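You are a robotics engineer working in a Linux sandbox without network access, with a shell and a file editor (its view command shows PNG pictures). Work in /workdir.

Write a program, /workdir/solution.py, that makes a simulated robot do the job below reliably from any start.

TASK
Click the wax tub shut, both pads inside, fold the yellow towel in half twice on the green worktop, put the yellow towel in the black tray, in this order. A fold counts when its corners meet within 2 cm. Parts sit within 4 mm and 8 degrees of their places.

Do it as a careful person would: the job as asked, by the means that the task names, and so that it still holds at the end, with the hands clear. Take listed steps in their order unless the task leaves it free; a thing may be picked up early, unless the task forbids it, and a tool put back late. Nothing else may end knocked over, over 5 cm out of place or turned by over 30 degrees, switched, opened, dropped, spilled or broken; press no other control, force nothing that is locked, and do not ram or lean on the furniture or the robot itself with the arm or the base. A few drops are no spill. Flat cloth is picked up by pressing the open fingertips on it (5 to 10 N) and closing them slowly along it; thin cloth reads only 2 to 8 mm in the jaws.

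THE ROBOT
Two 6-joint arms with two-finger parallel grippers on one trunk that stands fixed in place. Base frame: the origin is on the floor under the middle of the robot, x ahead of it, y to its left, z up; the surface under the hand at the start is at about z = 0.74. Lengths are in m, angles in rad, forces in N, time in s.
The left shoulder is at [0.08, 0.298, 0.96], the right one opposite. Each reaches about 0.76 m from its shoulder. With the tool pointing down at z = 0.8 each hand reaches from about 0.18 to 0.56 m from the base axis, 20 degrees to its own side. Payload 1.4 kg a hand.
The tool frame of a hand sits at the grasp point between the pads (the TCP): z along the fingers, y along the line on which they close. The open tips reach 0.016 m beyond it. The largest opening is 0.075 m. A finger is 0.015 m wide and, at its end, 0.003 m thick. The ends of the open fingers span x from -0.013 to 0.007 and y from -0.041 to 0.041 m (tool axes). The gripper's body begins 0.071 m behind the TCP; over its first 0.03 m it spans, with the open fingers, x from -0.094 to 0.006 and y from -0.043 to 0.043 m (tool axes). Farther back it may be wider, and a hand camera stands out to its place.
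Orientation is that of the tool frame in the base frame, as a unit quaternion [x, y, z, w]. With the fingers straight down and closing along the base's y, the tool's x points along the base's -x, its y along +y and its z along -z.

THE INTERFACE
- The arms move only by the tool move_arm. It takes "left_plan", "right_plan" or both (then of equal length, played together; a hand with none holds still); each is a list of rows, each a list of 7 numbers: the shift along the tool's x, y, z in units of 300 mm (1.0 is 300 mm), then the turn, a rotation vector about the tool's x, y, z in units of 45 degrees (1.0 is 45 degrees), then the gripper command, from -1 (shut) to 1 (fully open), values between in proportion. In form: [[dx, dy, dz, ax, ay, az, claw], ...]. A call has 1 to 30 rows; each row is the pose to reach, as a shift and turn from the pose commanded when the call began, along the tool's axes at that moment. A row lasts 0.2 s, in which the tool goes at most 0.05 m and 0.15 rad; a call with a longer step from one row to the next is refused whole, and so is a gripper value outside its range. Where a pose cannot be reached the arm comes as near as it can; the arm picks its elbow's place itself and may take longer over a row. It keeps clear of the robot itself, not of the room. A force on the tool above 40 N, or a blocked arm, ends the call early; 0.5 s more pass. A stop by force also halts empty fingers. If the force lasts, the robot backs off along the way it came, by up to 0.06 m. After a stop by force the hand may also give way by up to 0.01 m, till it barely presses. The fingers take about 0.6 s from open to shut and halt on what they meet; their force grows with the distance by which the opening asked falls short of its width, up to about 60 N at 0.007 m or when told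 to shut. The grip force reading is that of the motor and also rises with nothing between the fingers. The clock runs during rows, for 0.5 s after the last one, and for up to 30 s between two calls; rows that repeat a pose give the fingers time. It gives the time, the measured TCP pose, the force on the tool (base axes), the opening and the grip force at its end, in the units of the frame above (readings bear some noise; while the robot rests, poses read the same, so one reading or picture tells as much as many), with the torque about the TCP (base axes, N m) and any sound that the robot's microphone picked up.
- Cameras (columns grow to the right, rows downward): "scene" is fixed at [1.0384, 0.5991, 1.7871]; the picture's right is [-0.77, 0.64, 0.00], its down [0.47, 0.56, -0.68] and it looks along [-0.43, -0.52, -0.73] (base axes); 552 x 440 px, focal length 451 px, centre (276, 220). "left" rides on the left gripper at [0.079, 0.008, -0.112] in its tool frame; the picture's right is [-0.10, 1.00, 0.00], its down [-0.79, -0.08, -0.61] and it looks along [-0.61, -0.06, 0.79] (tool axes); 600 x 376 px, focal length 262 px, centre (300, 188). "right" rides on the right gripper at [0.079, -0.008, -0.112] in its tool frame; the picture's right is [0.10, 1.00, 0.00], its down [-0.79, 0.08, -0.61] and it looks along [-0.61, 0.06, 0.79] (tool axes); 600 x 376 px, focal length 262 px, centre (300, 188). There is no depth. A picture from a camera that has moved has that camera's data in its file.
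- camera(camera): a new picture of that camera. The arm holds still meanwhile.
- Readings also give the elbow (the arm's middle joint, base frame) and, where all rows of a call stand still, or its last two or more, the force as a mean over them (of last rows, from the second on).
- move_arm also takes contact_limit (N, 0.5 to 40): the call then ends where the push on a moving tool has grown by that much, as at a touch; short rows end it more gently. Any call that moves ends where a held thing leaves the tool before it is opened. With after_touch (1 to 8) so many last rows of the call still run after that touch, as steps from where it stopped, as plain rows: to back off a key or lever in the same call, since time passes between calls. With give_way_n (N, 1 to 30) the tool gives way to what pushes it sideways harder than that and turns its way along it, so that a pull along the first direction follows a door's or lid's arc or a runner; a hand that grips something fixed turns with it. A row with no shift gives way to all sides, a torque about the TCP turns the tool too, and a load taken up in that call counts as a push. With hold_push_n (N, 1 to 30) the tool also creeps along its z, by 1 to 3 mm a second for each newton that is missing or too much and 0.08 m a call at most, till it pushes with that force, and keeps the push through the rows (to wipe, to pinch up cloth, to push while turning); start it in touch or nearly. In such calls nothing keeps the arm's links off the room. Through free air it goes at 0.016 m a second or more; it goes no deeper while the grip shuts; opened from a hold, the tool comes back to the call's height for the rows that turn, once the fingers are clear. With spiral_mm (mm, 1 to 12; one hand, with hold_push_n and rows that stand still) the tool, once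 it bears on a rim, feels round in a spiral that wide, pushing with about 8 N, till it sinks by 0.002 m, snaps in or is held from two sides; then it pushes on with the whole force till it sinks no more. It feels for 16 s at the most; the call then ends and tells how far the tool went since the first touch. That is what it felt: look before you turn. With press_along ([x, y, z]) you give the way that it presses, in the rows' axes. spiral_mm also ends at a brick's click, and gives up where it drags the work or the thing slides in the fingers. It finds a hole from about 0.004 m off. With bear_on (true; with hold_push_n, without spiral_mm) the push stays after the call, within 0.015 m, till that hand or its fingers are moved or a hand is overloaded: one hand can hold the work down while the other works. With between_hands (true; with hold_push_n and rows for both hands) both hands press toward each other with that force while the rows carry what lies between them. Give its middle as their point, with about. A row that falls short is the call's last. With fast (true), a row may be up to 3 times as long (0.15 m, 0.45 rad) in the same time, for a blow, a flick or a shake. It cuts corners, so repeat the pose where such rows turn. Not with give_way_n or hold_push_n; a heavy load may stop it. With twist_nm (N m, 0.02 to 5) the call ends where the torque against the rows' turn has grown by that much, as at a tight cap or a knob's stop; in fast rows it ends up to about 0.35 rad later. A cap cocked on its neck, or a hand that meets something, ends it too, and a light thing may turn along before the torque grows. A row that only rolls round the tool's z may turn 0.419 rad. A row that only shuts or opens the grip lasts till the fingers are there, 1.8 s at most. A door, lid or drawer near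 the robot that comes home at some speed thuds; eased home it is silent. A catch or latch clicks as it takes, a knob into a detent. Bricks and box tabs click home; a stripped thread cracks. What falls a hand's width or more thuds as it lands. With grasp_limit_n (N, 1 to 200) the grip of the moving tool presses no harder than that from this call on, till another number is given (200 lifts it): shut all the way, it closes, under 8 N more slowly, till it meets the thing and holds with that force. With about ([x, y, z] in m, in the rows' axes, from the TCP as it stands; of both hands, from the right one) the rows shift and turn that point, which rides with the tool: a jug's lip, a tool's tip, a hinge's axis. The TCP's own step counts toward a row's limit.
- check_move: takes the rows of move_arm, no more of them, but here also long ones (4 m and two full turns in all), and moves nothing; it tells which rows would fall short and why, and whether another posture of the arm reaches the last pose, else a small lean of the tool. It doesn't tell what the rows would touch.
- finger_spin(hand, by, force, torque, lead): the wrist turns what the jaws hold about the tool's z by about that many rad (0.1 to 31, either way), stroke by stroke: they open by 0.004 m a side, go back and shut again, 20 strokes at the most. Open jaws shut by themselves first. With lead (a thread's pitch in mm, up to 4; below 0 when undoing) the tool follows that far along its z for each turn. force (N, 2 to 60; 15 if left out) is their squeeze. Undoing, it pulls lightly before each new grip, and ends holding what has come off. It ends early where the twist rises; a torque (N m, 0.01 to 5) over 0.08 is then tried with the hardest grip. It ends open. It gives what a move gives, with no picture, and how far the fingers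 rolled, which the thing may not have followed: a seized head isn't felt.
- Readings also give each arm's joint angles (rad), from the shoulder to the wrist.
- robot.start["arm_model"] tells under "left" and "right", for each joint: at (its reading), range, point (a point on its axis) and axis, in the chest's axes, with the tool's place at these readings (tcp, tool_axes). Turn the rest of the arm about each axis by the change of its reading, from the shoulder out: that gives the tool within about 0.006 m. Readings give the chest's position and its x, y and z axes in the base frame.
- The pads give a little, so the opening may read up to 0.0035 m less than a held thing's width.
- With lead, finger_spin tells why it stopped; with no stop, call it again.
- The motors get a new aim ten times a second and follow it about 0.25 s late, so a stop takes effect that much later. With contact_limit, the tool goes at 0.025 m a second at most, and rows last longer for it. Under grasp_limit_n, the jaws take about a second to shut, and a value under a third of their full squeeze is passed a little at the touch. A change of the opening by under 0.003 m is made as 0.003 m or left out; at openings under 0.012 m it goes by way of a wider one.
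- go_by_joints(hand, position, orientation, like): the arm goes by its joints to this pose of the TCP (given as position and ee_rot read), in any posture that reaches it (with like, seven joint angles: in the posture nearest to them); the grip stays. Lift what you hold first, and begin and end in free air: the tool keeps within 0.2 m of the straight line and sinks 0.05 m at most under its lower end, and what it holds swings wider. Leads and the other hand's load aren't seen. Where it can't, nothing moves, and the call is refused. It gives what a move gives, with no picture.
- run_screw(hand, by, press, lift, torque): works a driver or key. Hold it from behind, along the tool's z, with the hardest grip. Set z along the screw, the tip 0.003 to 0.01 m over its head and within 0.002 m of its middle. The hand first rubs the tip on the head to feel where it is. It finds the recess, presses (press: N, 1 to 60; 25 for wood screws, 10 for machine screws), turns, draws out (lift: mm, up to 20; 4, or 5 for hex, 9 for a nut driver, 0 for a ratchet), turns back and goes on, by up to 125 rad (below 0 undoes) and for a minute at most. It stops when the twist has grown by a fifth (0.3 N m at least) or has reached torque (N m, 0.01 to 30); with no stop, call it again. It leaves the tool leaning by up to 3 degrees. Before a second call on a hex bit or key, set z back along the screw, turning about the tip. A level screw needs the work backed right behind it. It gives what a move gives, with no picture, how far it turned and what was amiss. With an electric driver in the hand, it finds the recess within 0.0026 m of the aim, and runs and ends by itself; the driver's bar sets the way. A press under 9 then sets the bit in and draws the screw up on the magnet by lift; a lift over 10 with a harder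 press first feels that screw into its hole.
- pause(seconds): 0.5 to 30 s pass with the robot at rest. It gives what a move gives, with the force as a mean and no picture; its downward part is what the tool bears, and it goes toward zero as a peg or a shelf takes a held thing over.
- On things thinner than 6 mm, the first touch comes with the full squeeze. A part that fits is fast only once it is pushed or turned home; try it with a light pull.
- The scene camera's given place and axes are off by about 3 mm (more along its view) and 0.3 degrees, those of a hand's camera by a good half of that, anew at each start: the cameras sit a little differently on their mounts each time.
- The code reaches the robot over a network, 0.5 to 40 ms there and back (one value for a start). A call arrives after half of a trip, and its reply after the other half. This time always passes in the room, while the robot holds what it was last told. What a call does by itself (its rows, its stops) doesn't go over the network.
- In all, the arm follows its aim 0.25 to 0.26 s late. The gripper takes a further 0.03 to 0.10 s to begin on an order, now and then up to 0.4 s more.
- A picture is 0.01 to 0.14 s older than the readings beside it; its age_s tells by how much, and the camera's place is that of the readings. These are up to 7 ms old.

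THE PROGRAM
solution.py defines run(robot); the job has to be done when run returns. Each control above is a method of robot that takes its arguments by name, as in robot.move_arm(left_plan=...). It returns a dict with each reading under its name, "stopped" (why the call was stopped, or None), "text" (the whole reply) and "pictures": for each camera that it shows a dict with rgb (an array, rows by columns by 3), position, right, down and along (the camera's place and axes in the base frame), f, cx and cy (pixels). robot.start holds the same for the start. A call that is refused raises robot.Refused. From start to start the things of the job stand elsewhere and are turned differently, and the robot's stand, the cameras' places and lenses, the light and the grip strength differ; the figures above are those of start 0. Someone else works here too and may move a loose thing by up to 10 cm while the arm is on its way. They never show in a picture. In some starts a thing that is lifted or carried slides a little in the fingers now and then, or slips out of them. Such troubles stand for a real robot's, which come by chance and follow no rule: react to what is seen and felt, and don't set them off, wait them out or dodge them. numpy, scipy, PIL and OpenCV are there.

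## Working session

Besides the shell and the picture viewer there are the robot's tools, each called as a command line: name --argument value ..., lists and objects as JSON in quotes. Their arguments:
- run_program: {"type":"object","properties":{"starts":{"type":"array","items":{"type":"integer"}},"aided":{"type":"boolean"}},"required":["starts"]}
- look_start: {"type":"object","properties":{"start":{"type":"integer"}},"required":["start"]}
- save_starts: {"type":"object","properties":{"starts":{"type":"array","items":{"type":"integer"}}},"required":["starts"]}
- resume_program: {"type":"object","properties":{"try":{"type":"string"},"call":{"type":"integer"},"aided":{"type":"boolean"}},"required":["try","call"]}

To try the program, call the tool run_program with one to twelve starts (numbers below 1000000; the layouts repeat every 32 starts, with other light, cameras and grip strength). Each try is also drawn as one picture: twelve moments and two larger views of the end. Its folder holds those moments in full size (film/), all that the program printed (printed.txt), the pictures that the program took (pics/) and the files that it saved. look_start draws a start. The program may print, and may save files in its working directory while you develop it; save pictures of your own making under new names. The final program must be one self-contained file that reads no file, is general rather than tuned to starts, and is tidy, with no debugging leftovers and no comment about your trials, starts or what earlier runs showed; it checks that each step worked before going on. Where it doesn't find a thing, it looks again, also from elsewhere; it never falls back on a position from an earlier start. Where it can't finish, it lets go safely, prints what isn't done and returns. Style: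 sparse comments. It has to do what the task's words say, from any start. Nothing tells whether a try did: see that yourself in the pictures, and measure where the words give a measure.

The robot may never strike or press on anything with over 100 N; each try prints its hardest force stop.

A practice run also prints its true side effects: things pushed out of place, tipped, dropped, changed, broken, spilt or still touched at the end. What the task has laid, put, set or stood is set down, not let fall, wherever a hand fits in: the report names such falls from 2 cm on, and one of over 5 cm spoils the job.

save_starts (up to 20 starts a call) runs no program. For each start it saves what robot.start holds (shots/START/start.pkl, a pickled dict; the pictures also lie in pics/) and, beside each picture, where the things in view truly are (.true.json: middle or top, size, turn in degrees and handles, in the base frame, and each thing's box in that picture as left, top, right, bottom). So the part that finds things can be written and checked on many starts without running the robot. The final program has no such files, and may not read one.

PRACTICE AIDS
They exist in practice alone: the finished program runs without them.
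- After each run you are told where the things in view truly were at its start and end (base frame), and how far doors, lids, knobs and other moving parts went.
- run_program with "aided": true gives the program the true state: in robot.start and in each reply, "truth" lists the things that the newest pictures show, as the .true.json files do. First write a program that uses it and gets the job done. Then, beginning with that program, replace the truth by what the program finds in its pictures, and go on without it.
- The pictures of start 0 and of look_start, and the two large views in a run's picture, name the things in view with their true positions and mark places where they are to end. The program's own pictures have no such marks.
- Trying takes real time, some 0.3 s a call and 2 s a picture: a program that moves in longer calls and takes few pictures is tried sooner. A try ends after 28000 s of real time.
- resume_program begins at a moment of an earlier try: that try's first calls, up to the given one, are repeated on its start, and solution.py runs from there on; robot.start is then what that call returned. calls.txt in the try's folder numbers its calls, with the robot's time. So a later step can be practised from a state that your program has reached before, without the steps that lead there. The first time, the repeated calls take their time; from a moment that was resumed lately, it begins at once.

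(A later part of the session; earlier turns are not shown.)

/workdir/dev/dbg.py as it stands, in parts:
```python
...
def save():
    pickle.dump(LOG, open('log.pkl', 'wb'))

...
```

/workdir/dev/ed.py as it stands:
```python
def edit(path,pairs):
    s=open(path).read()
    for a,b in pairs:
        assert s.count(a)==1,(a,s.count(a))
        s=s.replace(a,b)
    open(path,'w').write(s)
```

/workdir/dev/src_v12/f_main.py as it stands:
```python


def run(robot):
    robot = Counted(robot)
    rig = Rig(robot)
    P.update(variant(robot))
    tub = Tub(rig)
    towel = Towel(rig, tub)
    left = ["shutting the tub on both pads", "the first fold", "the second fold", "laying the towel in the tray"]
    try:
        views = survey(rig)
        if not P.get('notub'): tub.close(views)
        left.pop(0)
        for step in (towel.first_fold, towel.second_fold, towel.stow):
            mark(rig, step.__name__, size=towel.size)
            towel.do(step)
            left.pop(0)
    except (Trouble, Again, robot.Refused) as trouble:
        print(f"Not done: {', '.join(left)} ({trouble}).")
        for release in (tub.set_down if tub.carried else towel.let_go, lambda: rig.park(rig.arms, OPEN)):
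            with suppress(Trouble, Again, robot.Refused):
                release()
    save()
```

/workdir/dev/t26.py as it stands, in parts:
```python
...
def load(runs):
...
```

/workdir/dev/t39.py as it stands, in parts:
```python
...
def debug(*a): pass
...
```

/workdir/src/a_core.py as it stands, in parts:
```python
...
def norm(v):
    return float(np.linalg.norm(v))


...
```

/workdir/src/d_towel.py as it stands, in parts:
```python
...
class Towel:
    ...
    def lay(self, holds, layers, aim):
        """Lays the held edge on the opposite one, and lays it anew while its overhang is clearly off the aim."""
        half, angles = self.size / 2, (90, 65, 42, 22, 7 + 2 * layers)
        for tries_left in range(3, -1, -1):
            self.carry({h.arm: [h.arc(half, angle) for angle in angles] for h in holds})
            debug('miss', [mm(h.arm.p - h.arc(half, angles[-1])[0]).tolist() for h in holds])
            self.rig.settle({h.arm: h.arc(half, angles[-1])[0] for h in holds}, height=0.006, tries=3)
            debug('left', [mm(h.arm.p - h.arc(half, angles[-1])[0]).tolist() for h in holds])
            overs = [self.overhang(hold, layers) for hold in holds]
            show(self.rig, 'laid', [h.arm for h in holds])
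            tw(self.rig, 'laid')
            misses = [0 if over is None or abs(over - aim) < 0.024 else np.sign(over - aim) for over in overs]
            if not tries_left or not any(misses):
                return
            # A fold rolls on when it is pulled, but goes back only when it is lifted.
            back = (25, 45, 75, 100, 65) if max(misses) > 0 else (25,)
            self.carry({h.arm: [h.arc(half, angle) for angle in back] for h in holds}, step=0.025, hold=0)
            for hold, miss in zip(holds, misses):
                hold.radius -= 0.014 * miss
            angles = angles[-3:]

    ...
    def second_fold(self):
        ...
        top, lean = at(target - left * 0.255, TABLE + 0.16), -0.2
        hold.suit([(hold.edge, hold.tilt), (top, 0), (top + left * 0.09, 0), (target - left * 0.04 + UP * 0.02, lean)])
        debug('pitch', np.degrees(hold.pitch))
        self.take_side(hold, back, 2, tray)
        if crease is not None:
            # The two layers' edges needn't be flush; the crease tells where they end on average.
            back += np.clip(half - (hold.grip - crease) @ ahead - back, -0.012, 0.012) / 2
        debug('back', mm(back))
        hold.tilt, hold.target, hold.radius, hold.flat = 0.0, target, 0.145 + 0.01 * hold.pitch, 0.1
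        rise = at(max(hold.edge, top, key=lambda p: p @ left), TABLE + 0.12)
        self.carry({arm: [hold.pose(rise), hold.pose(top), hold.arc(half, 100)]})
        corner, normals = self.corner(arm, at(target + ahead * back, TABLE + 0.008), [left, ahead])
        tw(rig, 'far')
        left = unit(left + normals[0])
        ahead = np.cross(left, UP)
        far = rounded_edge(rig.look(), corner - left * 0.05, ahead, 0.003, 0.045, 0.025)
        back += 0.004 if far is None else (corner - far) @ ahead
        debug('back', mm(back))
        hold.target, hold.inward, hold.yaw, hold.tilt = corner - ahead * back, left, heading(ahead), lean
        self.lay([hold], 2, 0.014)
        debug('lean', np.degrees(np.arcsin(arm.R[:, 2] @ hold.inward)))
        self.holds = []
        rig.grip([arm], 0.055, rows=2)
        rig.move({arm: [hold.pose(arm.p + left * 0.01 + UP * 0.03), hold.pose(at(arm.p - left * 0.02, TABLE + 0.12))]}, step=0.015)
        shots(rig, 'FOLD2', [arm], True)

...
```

```bash
cd /workdir && cat > dev/t51.py <<'E'
import sys,glob,re,numpy as np
np.set_printoptions(precision=1,suppress=True,linewidth=250)
L=[]
for d in sorted(sum([glob.glob('/workdir/runs/%s_*'%a) for a in sys.argv[1].split(',')],[])):
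    try: T=open(d+'/debug.txt').read()
    except: continue
    if 'MARK stow' not in T or 'MARK second_fold' not in T: continue
    s=T[T.index('MARK second_fold'):T.index('MARK stow')]
    G=lambda tag:[np.array(eval(x),float) for x in re.findall(r'TOWEL %s (\[\[.*\]\])'%tag,s)]
    if not G('FOLD2'): continue
    F1,F2=G('')[0],G('FOLD2')[-1]
    l=F1[3,:2]-F1[2,:2]; l/=np.linalg.norm(l); M=np.array([[l[1],-l[0],0],[l[0],l[1],0],[0,0,1]])
    o=re.findall(r"overhang right \[(-?\d+), '(\w)'\](?: radius ([\d.]+))?",s)
    w=re.findall(r'lift \| r .* w ([\d.]+)',s)[-1]
    L.append((int(o[0][0]) if o else 99,d[14:],o,w,(M@(F2[1]-F2[3]))[:2],(M@(F2[2]-F2[3]))[:2]))
L.sort(key=lambda x:x[0])
print(len(L),np.percentile([x[0] for x in L],[5,25,50,75,95]))
for x in L:
    if not 7<x[0]<21: print(*x)
E
python3 dev/t51.py $(seq -s, 124 158)
```

```text
117 [ 6.  11.  14.  17.  24.6]
-12 139_start519 [('-12', 'h', '116.0')] 7.4 [ -3.8 -28.8] [ -7.4 -32.2]
-5 138_start511 [('-5', 'h', '147.4'), ('21', 'h', '159.5')] 6.4 [-7.  23.1] [-6.2 21. ]
4 134_start484 [('4', 'h', '146.0')] 6.6 [-9.6  4.2] [-8.4 -3. ]
4 155_start568 [('4', 'h', '146.7')] 7.0 [-12.5   4.7] [-9.4 -2.8]
5 157_start568 [('5', 'h', '146.7')] 6.3 [-3.7  2.5] [-10.6  -3.5]
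6 125_start435 [('6', 'h', '146.7')] 6.2 [-5.3  5.7] [-6.6 -4.2]
6 134_start480 [('6', 'h', '146.0')] 7.2 [-7.5  6.7] [-7.3 -3.4]
6 155_start1056 [('6', 'h', '146.0')] 6.5 [-4.5  5.4] [-7.3 -3.3]
6 156_start1056 [('6', 'h', '146.0')] 7.0 [-4.5  5.4] [ 0.4 -7.1]
7 125_start428 [('7', 'h', '148.8')] 8.0 [-14.   12.2] [-12.   1.]
7 158_start580 [('7', 'h', '145.0')] 8.2 [-4.1 -0.6] [ -5.2 -10.5]
21 155_start477 [('21', 'h', '148.8')] 6.1 [3.3 2.6] [-8.3 -2. ]
22 134_start495 [('22', 'h', '146.0')] 6.0 [-12.3   9.7] [-8.6  2.8]
22 156_start413 [('22', 'h', '149.5')] 5.2 [11.   7.8] [3.4 3.6]
22 157_start413 [('22', 'h', '149.5')] 5.4 [4.1 9.6] [2.3 2.8]
23 134_start497 [('23', 'h', '147.4')] 8.0 [-0.7  4.1] [-0.6 -8. ]
23 154_start567 [('23', 'h', '145.4')] 7.2 [-7.5 -1.5] [-1.3 -5.9]
23 156_start553 [('23', 'h', '148.1')] 6.5 [-3.3  4.6] [-2.4 -2.7]
23 157_start477 [('23', 'h', '149.5')] 5.9 [0.5 4. ] [-11.3  -1.7]
24 125_start414 [('24', 'h', '148.1')] 6.9 [-2.6  3.4] [-3.8 -5.6]
24 134_start493 [('24', 'h', '148.8')] 6.7 [0.9 7. ] [ 0. -3.]
24 157_start553 [('24', 'h', '148.1')] 6.5 [0.8 4.9] [-1.5 -2.8]
27 125_start433 [('27', 'h', '146.7')] 7.0 [-0.8  4.1] [-2.1 -1.9]
30 154_start570 [('30', 'h', '147.5')] 6.5 [-6.2  6. ] [-16.3  -0.6]
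32 139_start518 [('32', 's', '176.7')] 5.9 [-8.6 29.2] [-10.6  21.4]
32 156_start493 [('32', 'h', '148.8')] 7.3 [4.8 9.1] [ 2. -2.]
33 126_start449 [('33', 'h', '148.1'), ('30', 'h', '138.5'), ('16', 'h', '130.5')] 6.2 [ -2.5 -13.8] [ -8.9 -15.7]
37 158_start584 [('37', 'h', '145.0')] 7.3 [-4.9 23.5] [-6.6 15.7]
```

```bash
cd /workdir && ls runs/158_start584/pics/*.png | sed 's/.*pics.//' | tr '\n' ' '; echo; ls runs/158_start583/pics/*.png | sed 's/.*pics.//' | tr '\n' ' '; cat > dev/t52.py <<'E'
import sys,pickle,re,numpy as np,cv2
from PIL import Image
rows=[]
for d in sys.argv[1:]:
    T=open(d+'/debug.txt').read()
    t0=float(re.findall(r'([\d.]+) MARK second_fold',T)[0]); t1=float(re.findall(r'([\d.]+) MARK stow',T)[0])
    L=[x for x in pickle.load(open(d+'/log.pkl','rb')) if x[0]=='pic' and x[1]=='right' and t0<x[5]<=t1+.1]
    rows.append(np.hstack([cv2.resize(x[2]['rgb'],(450,282)) for x in L[-4:]]))
Image.fromarray(np.vstack(rows)).save('/tmp/a.png')
E
python3 dev/t52.py runs/158_start584 runs/158_start583 runs/158_start580
```

```text
000_left.png 000_right.png 000_scene.png 001_scene.png 002_left.png 003_right.png 006_left.png 007_right.png 011_left.png 012_right.png 016_left.png 017_right.png 021_scene.png 022_scene.png 023_scene.png 027_left.png 028_right.png 031_left.png 032_right.png 046_left.png 047_right.png 053_scene.png 054_scene.png 060_left.png 061_right.png 067_left.png 068_right.png 071_scene.png 072_scene.png 073_scene.png 076_right.png 080_right.png 092_right.png 095_scene.png 096_scene.png 102_right.png 107_right.png 108_scene.png 110_scene.png 111_scene.png 114_right.png 118_right.png 132_right.png 134_scene.png 137_right.png 138_scene.png 141_right.png 142_scene.png 144_scene.png 149_right.png 150_scene.png 153_scene.png 154_scene.png 155_scene.png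 
000_left.png 000_right.png 000_scene.png 001_scene.png 002_left.png 003_right.png 006_left.png 007_right.png 011_left.png 012_right.png 016_left.png 017_right.png 021_scene.png 022_scene.png 023_scene.png 027_left.png 028_right.png 031_left.png 032_right.png 043_left.png 044_right.png 048_scene.png 049_scene.png 054_left.png 055_right.png 061_left.png 062_right.png 064_scene.png 065_scene.png 066_scene.png 069_right.png 073_right.png 082_right.png 085_scene.png 086_scene.png 092_right.png 097_right.png 098_scene.png 100_scene.png 101_scene.png 104_right.png 108_right.png 117_right.png 119_scene.png 122_right.png 123_scene.png 126_right.png 127_scene.png 131_right.png 132_scene.png 134_scene.png 135_scene.png 136_scene.png 
```

View /tmp/a.png

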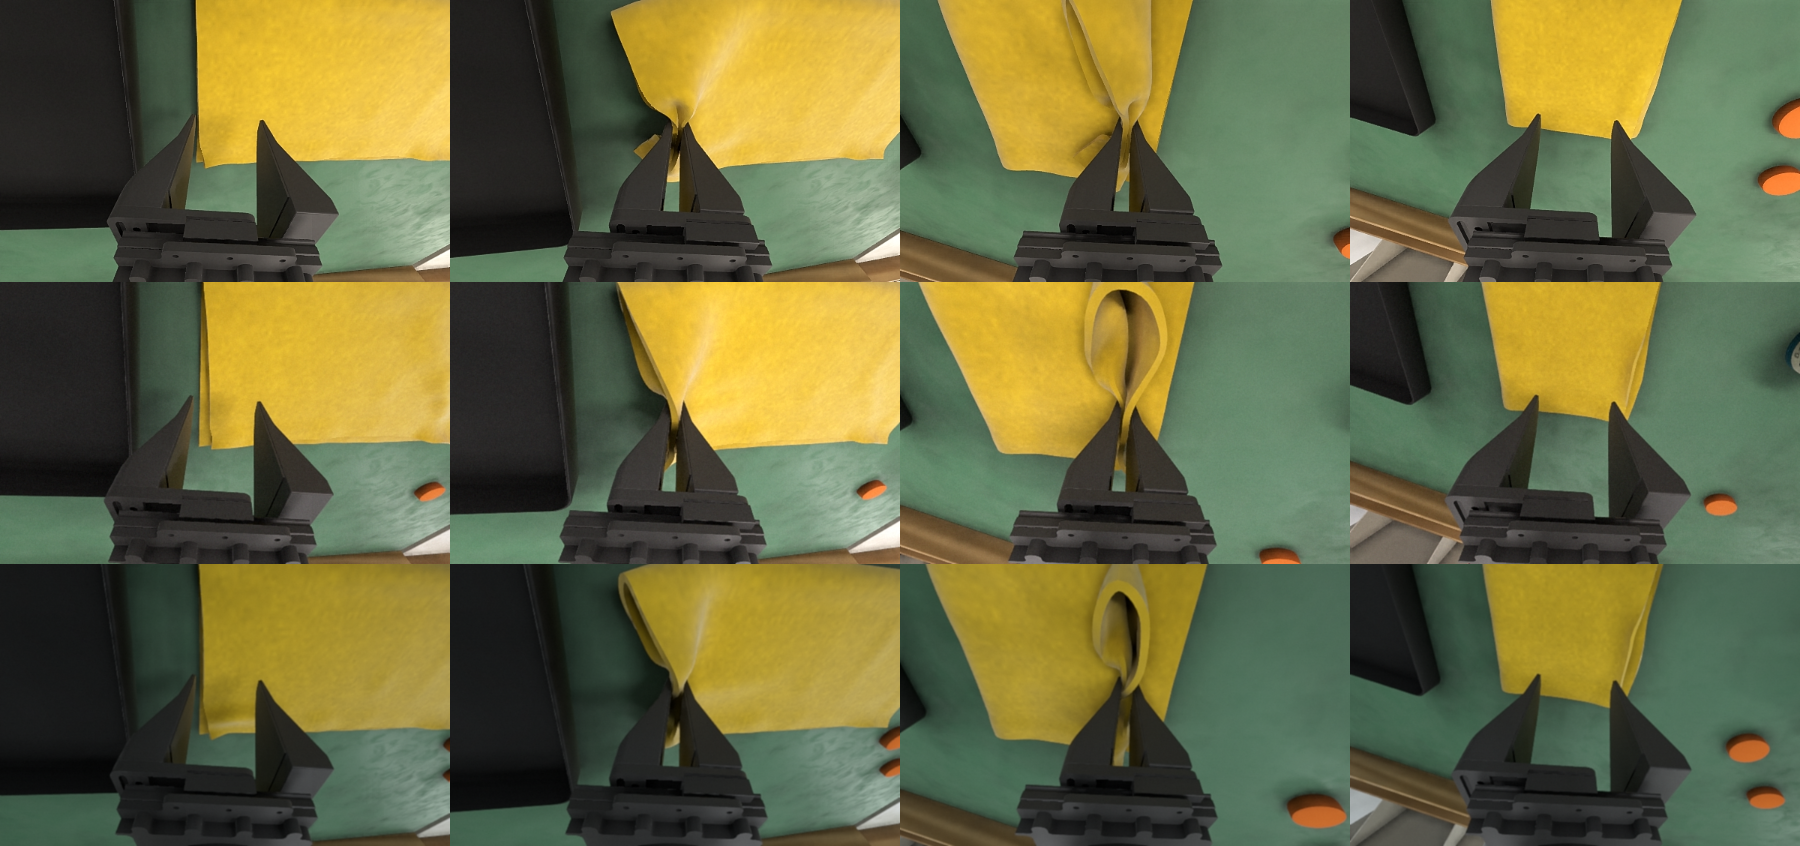

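```bash
cd /workdir && cat > dev/t53.py <<'E'
import sys,glob,re,numpy as np
np.set_printoptions(precision=1,suppress=True,linewidth=250)
L=[]
for d in sorted(sum([glob.glob('/workdir/runs/%s_*'%a) for a in sys.argv[1].split(',')],[])):
    try: T=open(d+'/debug.txt').read()
    except: continue
    if 'MARK first_fold' not in T or 'MARK second_fold' not in T: continue
    s=T[T.index('MARK first_fold'):T.index('MARK second_fold')]
    G=lambda tag:[np.array(eval(x),float) for x in re.findall(r'TOWEL %s (\[\[.*\]\])'%tag,s)]
    if not G('FOLD1'): continue
    F1=G('FOLD1')[-1]
    l=F1[3,:2]-F1[2,:2]; l/=np.linalg.norm(l); M=np.array([[l[1],-l[0],0],[l[0],l[1],0],[0,0,1]])
    for h,e in (('left',M@(F1[0]-F1[3])),('right',M@(F1[1]-F1[2]))):
        o=re.findall(r"overhang %s \[(-?\d+), '(\w)'\]"%h,s)
        if o: L.append((int(o[0][0]),d[14:],h,o,e[:2],e[0]))
L.sort(key=lambda x:x[0])
for h in ('left','right'):
  for c in 'hs':
    X=np.array([(x[0],x[5]) for x in L if x[2]==h and x[3][0][1]==c])
    if len(X)>2: print(h,c,len(X),np.percentile(X[:,0],[0,5,25,50,75,95,100]),np.corrcoef(X.T)[0,1])
for x in L:
    if abs(x[0])>13 or abs(x[5])>12: print(*x[:5])
E
python3 dev/t53.py $(seq -s, 124 158)
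```

```text
left h 117 [-41.  -6.  -2.   1.   4.   8.  20.] 0.4124154406110428
right h 117 [-35.   -5.4  -2.    2.    4.   10.   17. ] 0.3847570857505856
-41 139_start517 left [('-41', 'h'), ('-23', 'h')] [-16.1   0.3]
-35 139_start517 right [('-35', 'h'), ('-25', 'h')] [-17.1  14.6]
-14 138_start511 right [('-14', 'h')] [ 2.1 15.9]
-9 155_start571 left [('-9', 'h')] [-24.2   2.7]
0 148_start307 left [('0', 'h')] [-17.8   2.5]
1 134_start495 left [('1', 'h')] [-12.3   4.6]
2 134_start494 right [('2', 'h')] [13.1 17. ]
4 125_start428 left [('4', 'h')] [-12.9   2.1]
6 155_start477 right [('6', 'h')] [14.3 18.5]
7 134_start477 right [('7', 'h')] [14.4 17.2]
11 157_start477 right [('11', 'h')] [15.2 17.3]
15 134_start497 right [('15', 'h')] [ 0.9 12. ]
17 139_start516 right [('17', 'h')] [24.1 10.8]
20 139_start516 left [('20', 'h')] [21.9 -2. ]
```

```bash
cd /workdir && python3 - <<'E'
exec(open('dev/ed.py').read())
edit('src/d_towel.py',[("0.145 + 0.01 * hold.pitch, 0.1","0.1485, 0.1"),("self.lay([hold], 2, 0.014)","self.lay([hold], 2, 0.016)"),("abs(over - aim) < 0.024","abs(over - aim) < 0.019")])
E
./mk.sh src/c_tub.py src/d_towel.py src/e_survey.py src/f_main.py
```

```text
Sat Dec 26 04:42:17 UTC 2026
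```

run_program --starts '[590,591,592,593,594,595,596,597,598,599,600,601]' --aided true

```text
start 590: the program ran to its end; ended at 146 s after 133 calls; force stops 0; side effects: none; picture: runs/159_start590/film.png
truly, at the start (base frame, m): wax tub middle [0.494, 0.206, 0.772], turned 133.0 degrees; wax pad middle [0.29, 0.193, 0.748], turned 155.0 degrees; wax pad middle [0.461, 0.355, 0.748], turned -132.0 degrees; tub lid middle [0.321, 0.313, 0.747], turned 43.0 degrees; yellow towel middle [0.458, -0.081, 0.744], its own corners [[0.256, 0.057, 0.744], [0.31, -0.281, 0.743], [0.663, -0.228, 0.745], [0.604, 0.123, 0.744]], 98% lying open; green worktop top [0.552, -0.1, 0.74], turned -90.0 degrees; black tray top [0.41, -0.45, 0.744], turned -90.0 degrees; black tray middle [0.41, -0.45, 0.76], turned -90.0 degrees
truly, at the end (base frame, m): wax tub middle [0.494, 0.206, 0.772], turned 133.0 degrees; wax pad middle [0.29, 0.193, 0.748], turned 155.0 degrees; wax pad middle [0.461, 0.355, 0.748], turned -132.0 degrees; tub lid middle [0.321, 0.313, 0.747], turned 43.0 degrees; yellow towel middle [0.416, -0.457, 0.756], its own corners [[0.496, -0.366, 0.752], [0.491, -0.357, 0.754], [0.498, -0.371, 0.764], [0.495, -0.369, 0.747]], 26% lying open; green worktop top [0.552, -0.1, 0.74], turned -90.0 degrees; black tray top [0.41, -0.45, 0.744], turned -90.0 degrees; black tray middle [0.41, -0.45, 0.76], turned -90.0 degrees

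start 591: the program ran to its end; ended at 145 s after 125 calls; force stops 0; side effects: none; picture: runs/159_start591/film.png
truly, at the start (base frame, m): wax tub middle [0.274, 0.189, 0.772], turned -72.0 degrees; wax pad middle [0.563, 0.268, 0.748], turned 122.0 degrees; wax pad middle [0.241, 0.109, 0.748], turned -9.0 degrees; tub lid middle [0.316, 0.079, 0.747], turned -176.0 degrees; yellow towel middle [0.492, -0.143, 0.744], its own corners [[0.287, -0.008, 0.744], [0.347, -0.346, 0.743], [0.699, -0.286, 0.745], [0.634, 0.064, 0.744]], 98% lying open; green worktop top [0.502, -0.15, 0.74], turned -90.0 degrees; black tray top [0.36, -0.5, 0.744], turned -90.0 degrees; black tray middle [0.36, -0.5, 0.76], turned -90.0 degrees
truly, at the end (base frame, m): wax tub middle [0.274, 0.189, 0.772], turned -72.0 degrees; wax pad middle [0.563, 0.268, 0.748], turned 122.0 degrees; wax pad middle [0.241, 0.109, 0.748], turned -9.0 degrees; tub lid middle [0.316, 0.079, 0.747], turned -176.0 degrees; yellow towel middle [0.364, -0.509, 0.756], its own corners [[0.441, -0.424, 0.752], [0.443, -0.409, 0.751], [0.448, -0.42, 0.763], [0.442, -0.424, 0.747]], 27% lying open; green worktop top [0.502, -0.15, 0.74], turned -90.0 degrees; black tray top [0.36, -0.5, 0.744], turned -90.0 degrees; black tray middle [0.36, -0.5, 0.76], turned -90.0 degrees

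start 592: the program ran to its end; ended at 164 s after 135 calls; force stops 0; side effects: none; picture: runs/159_start592/film.png
truly, at the start (base frame, m): wax tub middle [0.318, 0.327, 0.772], turned 90.0 degrees; wax pad middle [0.619, 0.377, 0.748], turned 49.0 degrees; wax pad middle [0.52, 0.328, 0.748], turned 89.0 degrees; tub lid middle [0.348, 0.503, 0.747], turned -145.0 degrees; yellow towel middle [0.446, 0.048, 0.744], its own corners [[0.258, 0.206, 0.744], [0.278, -0.137, 0.743], [0.635, -0.119, 0.745], [0.611, 0.236, 0.744]], 97% lying open; green worktop top [0.552, 0.0, 0.74], turned -90.0 degrees; black tray top [0.41, -0.35, 0.744], turned -90.0 degrees
truly, at the end (base frame, m): wax tub middle [0.318, 0.327, 0.772], turned 90.0 degrees; wax pad middle [0.619, 0.377, 0.748], turned 49.0 degrees; wax pad middle [0.52, 0.328, 0.748], turned 89.0 degrees; tub lid middle [0.348, 0.503, 0.747], turned -145.0 degrees; yellow towel middle [0.41, -0.358, 0.756], its own corners [[0.489, -0.272, 0.752], [0.492, -0.26, 0.755], [0.496, -0.272, 0.764], [0.487, -0.272, 0.747]], 26% lying open; green worktop top [0.552, 0.0, 0.74], turned -90.0 degrees; black tray top [0.41, -0.35, 0.744], turned -90.0 degrees; black tray middle [0.41, -0.35, 0.76], turned -90.0 degrees

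start 593: the program ran to its end; ended at 163 s after 133 calls; force stops 0; side effects: none; picture: runs/159_start593/film.png
truly, at the start (base frame, m): wax tub middle [0.53, 0.262, 0.772], turned 104.0 degrees; wax pad middle [0.428, 0.327, 0.748], turned 67.0 degrees; wax pad middle [0.315, 0.404, 0.748], turned 23.0 degrees; tub lid middle [0.322, 0.304, 0.747], turned -85.0 degrees; yellow towel middle [0.539, 0.043, 0.744], its own corners [[0.351, 0.201, 0.744], [0.372, -0.142, 0.743], [0.728, -0.124, 0.745], [0.704, 0.231, 0.744]], 98% lying open; green worktop top [0.602, 0.0, 0.74], turned -90.0 degrees; black tray top [0.46, -0.35, 0.744], turned -90.0 degrees; black tray middle [0.46, -0.35, 0.76], turned -90.0 degrees
truly, at the end (base frame, m): wax tub middle [0.53, 0.262, 0.772], turned 104.0 degrees; wax pad middle [0.428, 0.327, 0.748], turned 67.0 degrees; wax pad middle [0.315, 0.404, 0.748], turned 23.0 degrees; tub lid middle [0.322, 0.304, 0.747], turned -85.0 degrees; yellow towel middle [0.465, -0.359, 0.756], its own corners [[0.538, -0.263, 0.752], [0.544, -0.259, 0.754], [0.548, -0.274, 0.765], [0.537, -0.266, 0.747]], 27% lying open; green worktop top [0.602, 0.0, 0.74], turned -90.0 degrees; black tray top [0.46, -0.35, 0.744], turned -90.0 degrees; black tray middle [0.46, -0.35, 0.76], turned -90.0 degrees

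start 594: the program ran to its end; ended at 148 s after 125 calls; force stops 0; side effects: none; picture: runs/159_start594/film.png
truly, at the start (base frame, m): wax tub middle [0.49, 0.23, 0.772], turned 114.0 degrees; wax pad middle [0.279, 0.173, 0.748], turned 61.0 degrees; wax pad middle [0.478, 0.42, 0.748], turned 56.0 degrees; tub lid middle [0.282, 0.287, 0.747], turned -72.0 degrees; yellow towel middle [0.465, -0.098, 0.744], its own corners [[0.271, 0.052, 0.744], [0.305, -0.29, 0.743], [0.661, -0.257, 0.745], [0.622, 0.097, 0.744]], 98% lying open; green worktop top [0.552, -0.1, 0.74], turned -90.0 degrees; black tray top [0.41, -0.45, 0.744], turned -90.0 degrees; black tray middle [0.41, -0.45, 0.76], turned -90.0 degrees
truly, at the end (base frame, m): wax tub middle [0.49, 0.23, 0.772], turned 114.0 degrees; wax pad middle [0.279, 0.173, 0.748], turned 61.0 degrees; wax pad middle [0.478, 0.42, 0.748], turned 56.0 degrees; tub lid middle [0.282, 0.287, 0.747], turned -72.0 degrees; yellow towel middle [0.418, -0.453, 0.756], its own corners [[0.496, -0.361, 0.752], [0.494, -0.352, 0.757], [0.497, -0.365, 0.764], [0.496, -0.363, 0.747]], 26% lying open; green worktop top [0.552, -0.1, 0.74], turned -90.0 degrees; black tray top [0.41, -0.45, 0.744], turned -90.0 degrees; black tray middle [0.41, -0.45, 0.76], turned -90.0 degrees

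start 595: the program ran to its end; ended at 154 s after 113 calls; force stops 0; side effects: none; picture: runs/159_start595/film.png
truly, at the start (base frame, m): wax tub middle [0.488, 0.405, 0.772], turned 141.0 degrees; wax pad middle [0.659, 0.24, 0.748], turned 0.0 degrees; wax pad middle [0.575, 0.167, 0.748], turned 83.0 degrees; tub lid middle [0.394, 0.114, 0.747], turned 21.0 degrees; yellow towel middle [0.594, -0.083, 0.744], its own corners [[0.394, 0.059, 0.744], [0.442, -0.28, 0.743], [0.796, -0.234, 0.745], [0.744, 0.118, 0.744]], 98% lying open; green worktop top [0.652, -0.1, 0.74], turned -90.0 degrees; black tray top [0.51, -0.45, 0.744], turned -90.0 degrees; red tray middle [0.41, 0.81, 0.753], turned -90.0 degrees
truly, at the end (base frame, m): wax tub middle [0.488, 0.405, 0.772], turned 141.0 degrees; wax pad middle [0.659, 0.24, 0.748], turned 0.0 degrees; wax pad middle [0.575, 0.167, 0.748], turned 83.0 degrees; tub lid middle [0.394, 0.114, 0.747], turned 21.0 degrees; yellow towel middle [0.471, -0.12, 0.746], its own corners [[0.519, 0.064, 0.749], [0.577, -0.271, 0.758], [0.582, -0.281, 0.745], [0.535, 0.068, 0.744]], 50% lying open; green worktop top [0.652, -0.1, 0.74], turned -90.0 degrees; black tray top [0.51, -0.45, 0.744], turned -90.0 degrees; black tray middle [0.51, -0.45, 0.76], turned -90.0 degrees
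Not done: the second fold, laying the towel in the tray (the towel lies too close to the tray).

start 596: the program ran to its end; ended at 143 s after 125 calls; force stops 0; side effects: none; picture: runs/159_start596/film.png
truly, at the start (base frame, m): wax tub middle [0.352, 0.288, 0.772], turned -43.0 degrees; wax pad middle [0.306, 0.179, 0.748], turned -144.0 degrees; wax pad middle [0.528, 0.341, 0.748], turned 2.0 degrees; tub lid middle [0.339, 0.379, 0.747], turned -93.0 degrees; yellow towel middle [0.458, -0.028, 0.744], its own corners [[0.264, 0.123, 0.744], [0.298, -0.219, 0.743], [0.653, -0.187, 0.745], [0.616, 0.167, 0.744]], 97% lying open; green worktop top [0.552, -0.05, 0.74], turned -90.0 degrees; black tray top [0.41, -0.4, 0.744], turned -90.0 degrees; black tray middle [0.41, -0.4, 0.76], turned -90.0 degrees
truly, at the end (base frame, m): wax tub middle [0.352, 0.288, 0.772], turned -43.0 degrees; wax pad middle [0.306, 0.179, 0.748], turned -144.0 degrees; wax pad middle [0.528, 0.341, 0.748], turned 2.0 degrees; tub lid middle [0.339, 0.379, 0.747], turned -93.0 degrees; yellow towel middle [0.411, -0.408, 0.756], its own corners [[0.485, -0.316, 0.752], [0.486, -0.306, 0.755], [0.488, -0.319, 0.766], [0.487, -0.317, 0.747]], 26% lying open; green worktop top [0.552, -0.05, 0.74], turned -90.0 degrees; black tray top [0.41, -0.4, 0.744], turned -90.0 degrees; black tray middle [0.41, -0.4, 0.76], turned -90.0 degrees

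start 597: the program ran to its end; ended at 157 s after 132 calls; force stops 0; side effects: none; picture: runs/159_start597/film.png
truly, at the start (base frame, m): wax tub middle [0.29, 0.226, 0.772], turned -106.0 degrees; wax pad middle [0.328, 0.371, 0.748], turned -167.0 degrees; wax pad middle [0.631, 0.326, 0.748], turned -173.0 degrees; tub lid middle [0.398, 0.267, 0.747], turned -28.0 degrees; yellow towel middle [0.456, -0.043, 0.744], its own corners [[0.256, 0.098, 0.744], [0.305, -0.241, 0.743], [0.659, -0.193, 0.745], [0.605, 0.159, 0.744]], 98% lying open; green worktop top [0.552, -0.05, 0.74], turned -90.0 degrees; black tray top [0.41, -0.4, 0.744], turned -90.0 degrees
truly, at the end (base frame, m): wax tub middle [0.29, 0.226, 0.772], turned -106.0 degrees; wax pad middle [0.328, 0.371, 0.748], turned -167.0 degrees; wax pad middle [0.631, 0.326, 0.748], turned -173.0 degrees; tub lid middle [0.398, 0.267, 0.747], turned -28.0 degrees; yellow towel middle [0.415, -0.404, 0.756], its own corners [[0.482, -0.31, 0.752], [0.488, -0.3, 0.752], [0.49, -0.309, 0.763], [0.485, -0.313, 0.747]], 27% lying open; green worktop top [0.552, -0.05, 0.74], turned -90.0 degrees; black tray top [0.41, -0.4, 0.744], turned -90.0 degrees; black tray middle [0.41, -0.4, 0.76], turned -90.0 degrees

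start 598: the program ran to its end; ended at 203 s after 154 calls; force stops 0; side effects: none; picture: runs/159_start598/film.png
truly, at the start (base frame, m): wax tub middle [0.308, 0.513, 0.772], turned -179.0 degrees; wax pad middle [0.348, 0.246, 0.748], turned 36.0 degrees; wax pad middle [0.491, 0.424, 0.748], turned 131.0 degrees; tub lid middle [0.335, 0.374, 0.747], turned -47.0 degrees; yellow towel middle [0.431, 0.003, 0.744], its own corners [[0.233, 0.148, 0.744], [0.276, -0.192, 0.743], [0.631, -0.151, 0.745], [0.584, 0.202, 0.744]], 98% lying open; green worktop top [0.502, 0.0, 0.74], turned -90.0 degrees; black tray top [0.36, -0.35, 0.744], turned -90.0 degrees; black tray middle [0.36, -0.35, 0.76], turned -90.0 degrees
truly, at the end (base frame, m): wax tub middle [0.308, 0.513, 0.772], turned -179.0 degrees; wax pad middle [0.348, 0.246, 0.748], turned 36.0 degrees; wax pad middle [0.491, 0.424, 0.748], turned 131.0 degrees; tub lid middle [0.335, 0.374, 0.747], turned -47.0 degrees; yellow towel middle [0.362, -0.357, 0.756], its own corners [[0.432, -0.254, 0.753], [0.432, -0.26, 0.759], [0.44, -0.275, 0.766], [0.434, -0.255, 0.747]], 26% lying open; green worktop top [0.502, 0.0, 0.74], turned -90.0 degrees; black tray top [0.36, -0.35, 0.744], turned -90.0 degrees; black tray middle [0.36, -0.35, 0.76], turned -90.0 degrees

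start 599: the program ran to its end; ended at 152 s after 126 calls; force stops 0; side effects: none; picture: runs/159_start599/film.png
truly, at the start (base frame, m): wax tub middle [0.305, 0.269, 0.772], turned 70.0 degrees; wax pad middle [0.513, 0.287, 0.748], turned 16.0 degrees; wax pad middle [0.473, 0.436, 0.748], turned 115.0 degrees; tub lid middle [0.309, 0.426, 0.747], turned -157.0 degrees; yellow towel middle [0.521, 0.004, 0.744], its own corners [[0.313, 0.134, 0.744], [0.381, -0.202, 0.743], [0.731, -0.135, 0.745], [0.659, 0.213, 0.744]], 98% lying open; green worktop top [0.552, 0.0, 0.74], turned -90.0 degrees; black tray top [0.41, -0.35, 0.744], turned -90.0 degrees; black tray middle [0.41, -0.35, 0.76], turned -90.0 degrees
truly, at the end (base frame, m): wax tub middle [0.305, 0.269, 0.772], turned 70.0 degrees; wax pad middle [0.513, 0.287, 0.748], turned 16.0 degrees; wax pad middle [0.473, 0.436, 0.748], turned 115.0 degrees; tub lid middle [0.309, 0.426, 0.747], turned -157.0 degrees; yellow towel middle [0.412, -0.355, 0.756], its own corners [[0.485, -0.258, 0.752], [0.484, -0.253, 0.758], [0.489, -0.267, 0.764], [0.487, -0.261, 0.747]], 26% lying open; green worktop top [0.552, 0.0, 0.74], turned -90.0 degrees; black tray top [0.41, -0.35, 0.744], turned -90.0 degrees; black tray middle [0.41, -0.35, 0.76], turned -90.0 degrees

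start 600: the program ran to its end; ended at 141 s after 125 calls; force stops 0; side effects: none; picture: runs/159_start600/film.png
truly, at the start (base frame, m): wax tub middle [0.499, 0.211, 0.772], turned -107.0 degrees; wax pad middle [0.4, 0.306, 0.748], turned -57.0 degrees; wax pad middle [0.279, 0.285, 0.748], turned 52.0 degrees; tub lid middle [0.35, 0.464, 0.747], turned 10.0 degrees; yellow towel middle [0.448, -0.032, 0.744], its own corners [[0.25, 0.113, 0.744], [0.293, -0.227, 0.743], [0.647, -0.186, 0.745], [0.601, 0.167, 0.744]], 98% lying open; green worktop top [0.552, -0.05, 0.74], turned -90.0 degrees; black tray top [0.41, -0.4, 0.744], turned -90.0 degrees; black tray middle [0.41, -0.4, 0.76], turned -90.0 degrees
truly, at the end (base frame, m): wax tub middle [0.499, 0.211, 0.772], turned -107.0 degrees; wax pad middle [0.4, 0.306, 0.748], turned -57.0 degrees; wax pad middle [0.279, 0.285, 0.748], turned 52.0 degrees; tub lid middle [0.35, 0.464, 0.747], turned 10.0 degrees; yellow towel middle [0.414, -0.406, 0.756], its own corners [[0.492, -0.318, 0.752], [0.489, -0.3, 0.754], [0.493, -0.312, 0.763], [0.491, -0.32, 0.747]], 27% lying open; green worktop top [0.552, -0.05, 0.74], turned -90.0 degrees; black tray top [0.41, -0.4, 0.744], turned -90.0 degrees; black tray middle [0.41, -0.4, 0.76], turned -90.0 degrees

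start 601: the program ran to its end; ended at 153 s after 127 calls; force stops 0; side effects: none; picture: runs/159_start601/film.png
truly, at the start (base frame, m): wax tub middle [0.28, 0.436, 0.772], turned 178.0 degrees; wax pad middle [0.26, 0.353, 0.748], turned -156.0 degrees; wax pad middle [0.464, 0.279, 0.748], turned 74.0 degrees; tub lid middle [0.328, 0.258, 0.747], turned -83.0 degrees; yellow towel middle [0.516, -0.026, 0.744], its own corners [[0.319, 0.12, 0.744], [0.36, -0.22, 0.743], [0.715, -0.181, 0.745], [0.67, 0.172, 0.744]], 97% lying open; green worktop top [0.552, -0.05, 0.74], turned -90.0 degrees; black tray top [0.41, -0.4, 0.744], turned -90.0 degrees
truly, at the end (base frame, m): wax tub middle [0.28, 0.436, 0.772], turned 178.0 degrees; wax pad middle [0.26, 0.353, 0.748], turned -156.0 degrees; wax pad middle [0.464, 0.279, 0.748], turned 74.0 degrees; tub lid middle [0.328, 0.258, 0.747], turned -83.0 degrees; yellow towel middle [0.404, -0.401, 0.756], its own corners [[0.474, -0.304, 0.752], [0.473, -0.298, 0.758], [0.478, -0.31, 0.765], [0.477, -0.304, 0.747]], 26% lying open; green worktop top [0.552, -0.05, 0.74], turned -90.0 degrees; black tray top [0.41, -0.4, 0.744], turned -90.0 degrees; black tray middle [0.41, -0.4, 0.76], turned -90.0 degrees
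```

```bash
cd /workdir && python3 dev/t42.py 159 12; grep -E "AGAIN" runs/159_*/debug.txt; grep -hE "overhang right|pitch" runs/159_*/debug.txt | grep -v 149.5 | awk '{printf "%s %s %s;", $2,$3,$4}'
```

```text
                Ax1   Ay1   Bx1   By1   Ax2   Ay2   Bx2   By2   Cx2   Cy2    Ax    Ay    Bx    By    Cx    Cy    m1    m2    mS  m2_3  mS_3
 11 over 20: [0 0 2 3 3]
159_start598     -2    -1    -0    17    -2     0    -8    -9    -3   -19    -2     1    -2    -5     6   -20    17    19    22    26    28
159_start600     -2     1     0     9     1     1    -1    18    -2     9     1     2    -2    20     2     8     9    18    20    20    21
159_start590      1    -0    -3    12     2    -0    -2     4     1    -4     1     3    -4    12     3    -2    12     9    16    19    19
159_start593      1     1     9    13     2     2     8     5    -3    -2     1     3     7     7    11    -8    16    14    16    20    23
159_start591     -3    -0    -2    12    -2    -1     2     6     1    -2    -1     0     1    15     6     4    12     8    15    18    18
159_start599     -2     4     1    10     1     3     0     6    -1    -5    -2     3    -3     8     2    -6    10    11    15    18    18
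159_start594     -0    -2     3    13    -0    -1     2     8    -3     2     0     2    -2    11     1    -2    13     9    13    19    17
159_start597     -3     2     3    17    -4     4     4     6    -3     5    -3     3     3    13     5     4    17     8    13    19    17
159_start596     -1    -2    -2    12    -1    -2    -7     5    -3    -5    -2     1    -1    11     1    -2    12    10    13    25    19
159_start592     -2    -1     1    11    -0    -1     4     6    -0    -4     2     0     5    12     9     0    11    11    13    19    19
159_start601     -2    -1     2    13    -3    -1    -4     6    -5    -1    -3     0    -4     6     1    -6    13     7    13    19    19
mean           -1.4   0.2   1.0  12.6  -0.6   0.4  -0.2   5.6  -2.0  -2.3  -0.7   1.6  -0.2  10.0   4.3  -2.7  13.0  11.3  15.4  20.2  19.8
sd              1.4   1.8   3.1   2.4   1.9   1.7   4.7   5.9   1.9   6.7   1.7   1.2   3.5   6.0   3.3   7.1   2.6   3.9   3.0   2.6   3.1
runs/159_start595/debug.txt:  81.5 AGAIN the towel lies too close to the tray
runs/159_start595/debug.txt:  91.5 AGAIN the towel lies too close to the tray
runs/159_start595/debug.txt: 101.5 AGAIN the towel lies too close to the tray
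runs/159_start595/debug.txt: 111.5 AGAIN the towel lies too close to the tray
runs/159_start595/debug.txt: 121.5 AGAIN the towel lies too close to the tray
runs/159_start595/debug.txt: 131.6 AGAIN the towel lies too close to the tray
runs/159_start595/debug.txt: 141.7 AGAIN the towel lies too close to the tray
runs/159_start595/debug.txt: 151.5 AGAIN the towel lies too close to the tray
runs/159_start598/debug.txt: 102.3 AGAIN the jaws hold too few layers
pitch 0.0 ;overhang right [11,;pitch 0.0 ;overhang right [12,;pitch 12.000000000000002 ;overhang right [6,;pitch 8.0 ;overhang right [20,;pitch 0.0 ;overhang right [17,;pitch 8.0 ;pitch 8.0 ;pitch 8.0 ;pitch 8.0 ;pitch 8.0 ;pitch 8.0 ;pitch 8.0 ;pitch 8.0 ;pitch 0.0 ;overhang right [11,;pitch 4.0 ;overhang right [24,;pitch 12.000000000000002 ;pitch 8.0 ;overhang right [1,;pitch 4.0 ;overhang right [14,;pitch 4.0 ;overhang right [27,;pitch 0.0 ;overhang right [22,;
```

```bash
cd /workdir && cut -c1-230 runs/159_start595/debug.txt | sed -n '1,62p'
```

```text
   0.0 VARIANT {'notub': 1}
  12.8 calibrated [19, 13] [array([-0.2,  0.5,  1.4, -0.4, -0.8, -4. ]), array([ 0.1,  0.3,  0.2, -1.1, -0. ,  1.8])]
  18.6 MARK first_fold 16
  21.1 find [[387.6, 57.7], [438.4, -282.6], [795.4, -234.5], [741.2, 119.6]] [-15.1   1.1  -0.9  -0.2]
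  21.1    TOWEL  [[394, 59, 744], [442, -280, 743], [796, -234, 745], [744, 118, 744]] 0.757 0.98
  26.2 approach left [389.9  42.8 744. ] [390.1  46.3 744. ]
  26.2 approach right [ 436.1 -267.8  744. ] [ 436.6 -269.8  744. ]
  28.7 approach left [390.1  46.3 744. ] [389.3  45.1 744. ]
  28.7 approach right [ 436.6 -269.8  744. ] [ 435.7 -269.3  744. ]
  33.8 pressed | l tip [401.8  46.8 750.1] F [ 1.  -1.  10.9] w 36.0 g 0 | r tip [ 442.6 -267.8  742.7] F [ 1.4  1.  11.7] w 36.0 g 0
  41.8 shut | l tip [408.9  47.8 750.5] F [-0.1 -0.2  4.5] w 5.2 g 13 | r tip [ 449.5 -267.9  744.3] F [0.6 1.  3. ] w 4.1 g 7
  47.8 resqueezed | l tip [410.   47.7 751.4] F [ 0.1 -0.2  2.4] w 3.8 g 58 | r tip [ 449.8 -268.1  744.8] F [1.2 0.9 1.9] w 4.1 g 6
  49.1 lift | l tip [410.   47.9 778.2] F [-0.1  0.4 -1.2] w 3.8 g 58 | r tip [ 448.6 -268.4  778.6] F [ 0.2 -0.8 -1.7] w 4.1 g 7
  50.3    TOWEL lift [[414, 57, 778], [450, -277, 776], [778, -242, 745], [737, 114, 744]] 0.787 0.96
  50.3 shifts [ 11.8 -38.7]
  54.9 corner scene left [521.9  67.7 744. ]
  54.9 corner scene right [ 578.  -286.7  744. ]
  54.9    TOWEL far [[346, 31, 889], [393, -304, 882], [579, -286, 745], [527, 67, 744]] 0.893 0.58
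  58.4 miss [[-7.7, -1.6, -1.6], [-2.2, -2.4, -1.2]]
  62.9 left [[1.4, -0.5, 0.3], [-1.8, 0.0, -1.5]]
  64.1 overhang left [-10, 'h'] radius 149.5
  64.1 overhang right [1, 'h'] radius 149.5
  64.1 laid | l tip [494.8  48.9 763.9] F [ 1.1 -1.4  0.8] w 3.6 g 58 | r tip [ 540.5 -268.6  761.9] F [-1.5 -0.1  0. ] w 4.1 g 7
  64.1    TOWEL laid [[495, 58, 764], [540, -276, 758], [579, -286, 745], [538, 65, 744]] 0.771 0.51
  68.7 FOLD1 | l tip [500.   48.  836.2] F [ 3.2 -2.4 -0.9] w 34.9 g 0 | r tip [ 544.  -268.7  841.7] F [4.3 0.1 0.7] w 34.7 g 0
  69.9    TOWEL FOLD1 [[519, 64, 749], [576, -275, 759], [579, -286, 745], [535, 68, 744]] 0.759 0.51
  69.9 MARK second_fold 56
  74.0 find [[355.8, 42.6], [403.4, -312.8], [584.1, -287.1], [535.9, 67.8]] [-0.6  2.9 -1.   2.3]
  74.0    TOWEL  [[519, 64, 749], [576, -275, 759], [579, -286, 745], [535, 68, 744]] 0.759 0.51
  74.0 pitch 8.0
  74.0 room 24.1
  81.5 AGAIN the towel lies too close to the tray
  84.0 find [[355.7, 42.6], [407.4, -310.7], [583.5, -285.7], [535.9, 67.8]] [-2.1 -1.7 -2.4  2.3]
  84.0    TOWEL  [[519, 64, 749], [575, -274, 759], [578, -285, 745], [535, 68, 744]] 0.759 0.51
  84.0 pitch 8.0
  84.0 room 25.1
  91.5 AGAIN the towel lies too close to the tray
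  94.0 find [[355.7, 42.8], [407.8, -310.0], [583.5, -286.2], [535.9, 67.8]] [-2.5 -2.2 -2.   2.3]
  94.0    TOWEL  [[519, 64, 749], [575, -274, 759], [578, -285, 745], [535, 68, 744]] 0.759 0.51
  94.0 pitch 8.0
  94.0 room 24.6
 101.5 AGAIN the towel lies too close to the tray
 104.0 find [[355.7, 43.0], [412.0, -310.0], [584.5, -284.7], [535.7, 67.9]] [-1.7 -5.2 -3.2  2.2]
 104.0    TOWEL  [[519, 64, 749], [575, -273, 759], [579, -283, 745], [535, 68, 744]] 0.759 0.51
 104.0 pitch 8.0
 104.0 room 25.5
 111.5 AGAIN the towel lies too close to the tray
 114.0 find [[355.7, 42.5], [412.0, -309.6], [585.0, -284.0], [535.7, 67.8]] [-2.5 -4.7 -3.9  2.1]
 114.0    TOWEL  [[519, 64, 749], [576, -272, 759], [580, -283, 745], [535, 68, 744]] 0.759 0.51
 114.0 pitch 8.0
 114.0 room 26.1
 121.5 AGAIN the towel lies too close to the tray
 124.2 find [[355.6, 42.6], [413.0, -310.3], [585.4, -283.9], [535.7, 67.9]] [-1.6 -5.1 -3.9  2.2]
 124.2    TOWEL  [[519, 64, 749], [576, -272, 758], [580, -282, 745], [535, 68, 744]] 0.759 0.51
 124.2 pitch 8.0
 124.2 room 26.1
 131.6 AGAIN the towel lies too close to the tray
 134.2 find [[355.7, 42.6], [413.0, -310.1], [586.5, -283.2], [535.8, 67.8]] [-1.8 -4.  -4.4  2.3]
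 134.2    TOWEL  [[519, 64, 749], [577, -271, 758], [581, -282, 745], [535, 68, 744]] 0.759 0.51
 134.2 pitch 8.0
 134.2 room 26.5
 141.7 AGAIN the towel lies too close to the tray
```

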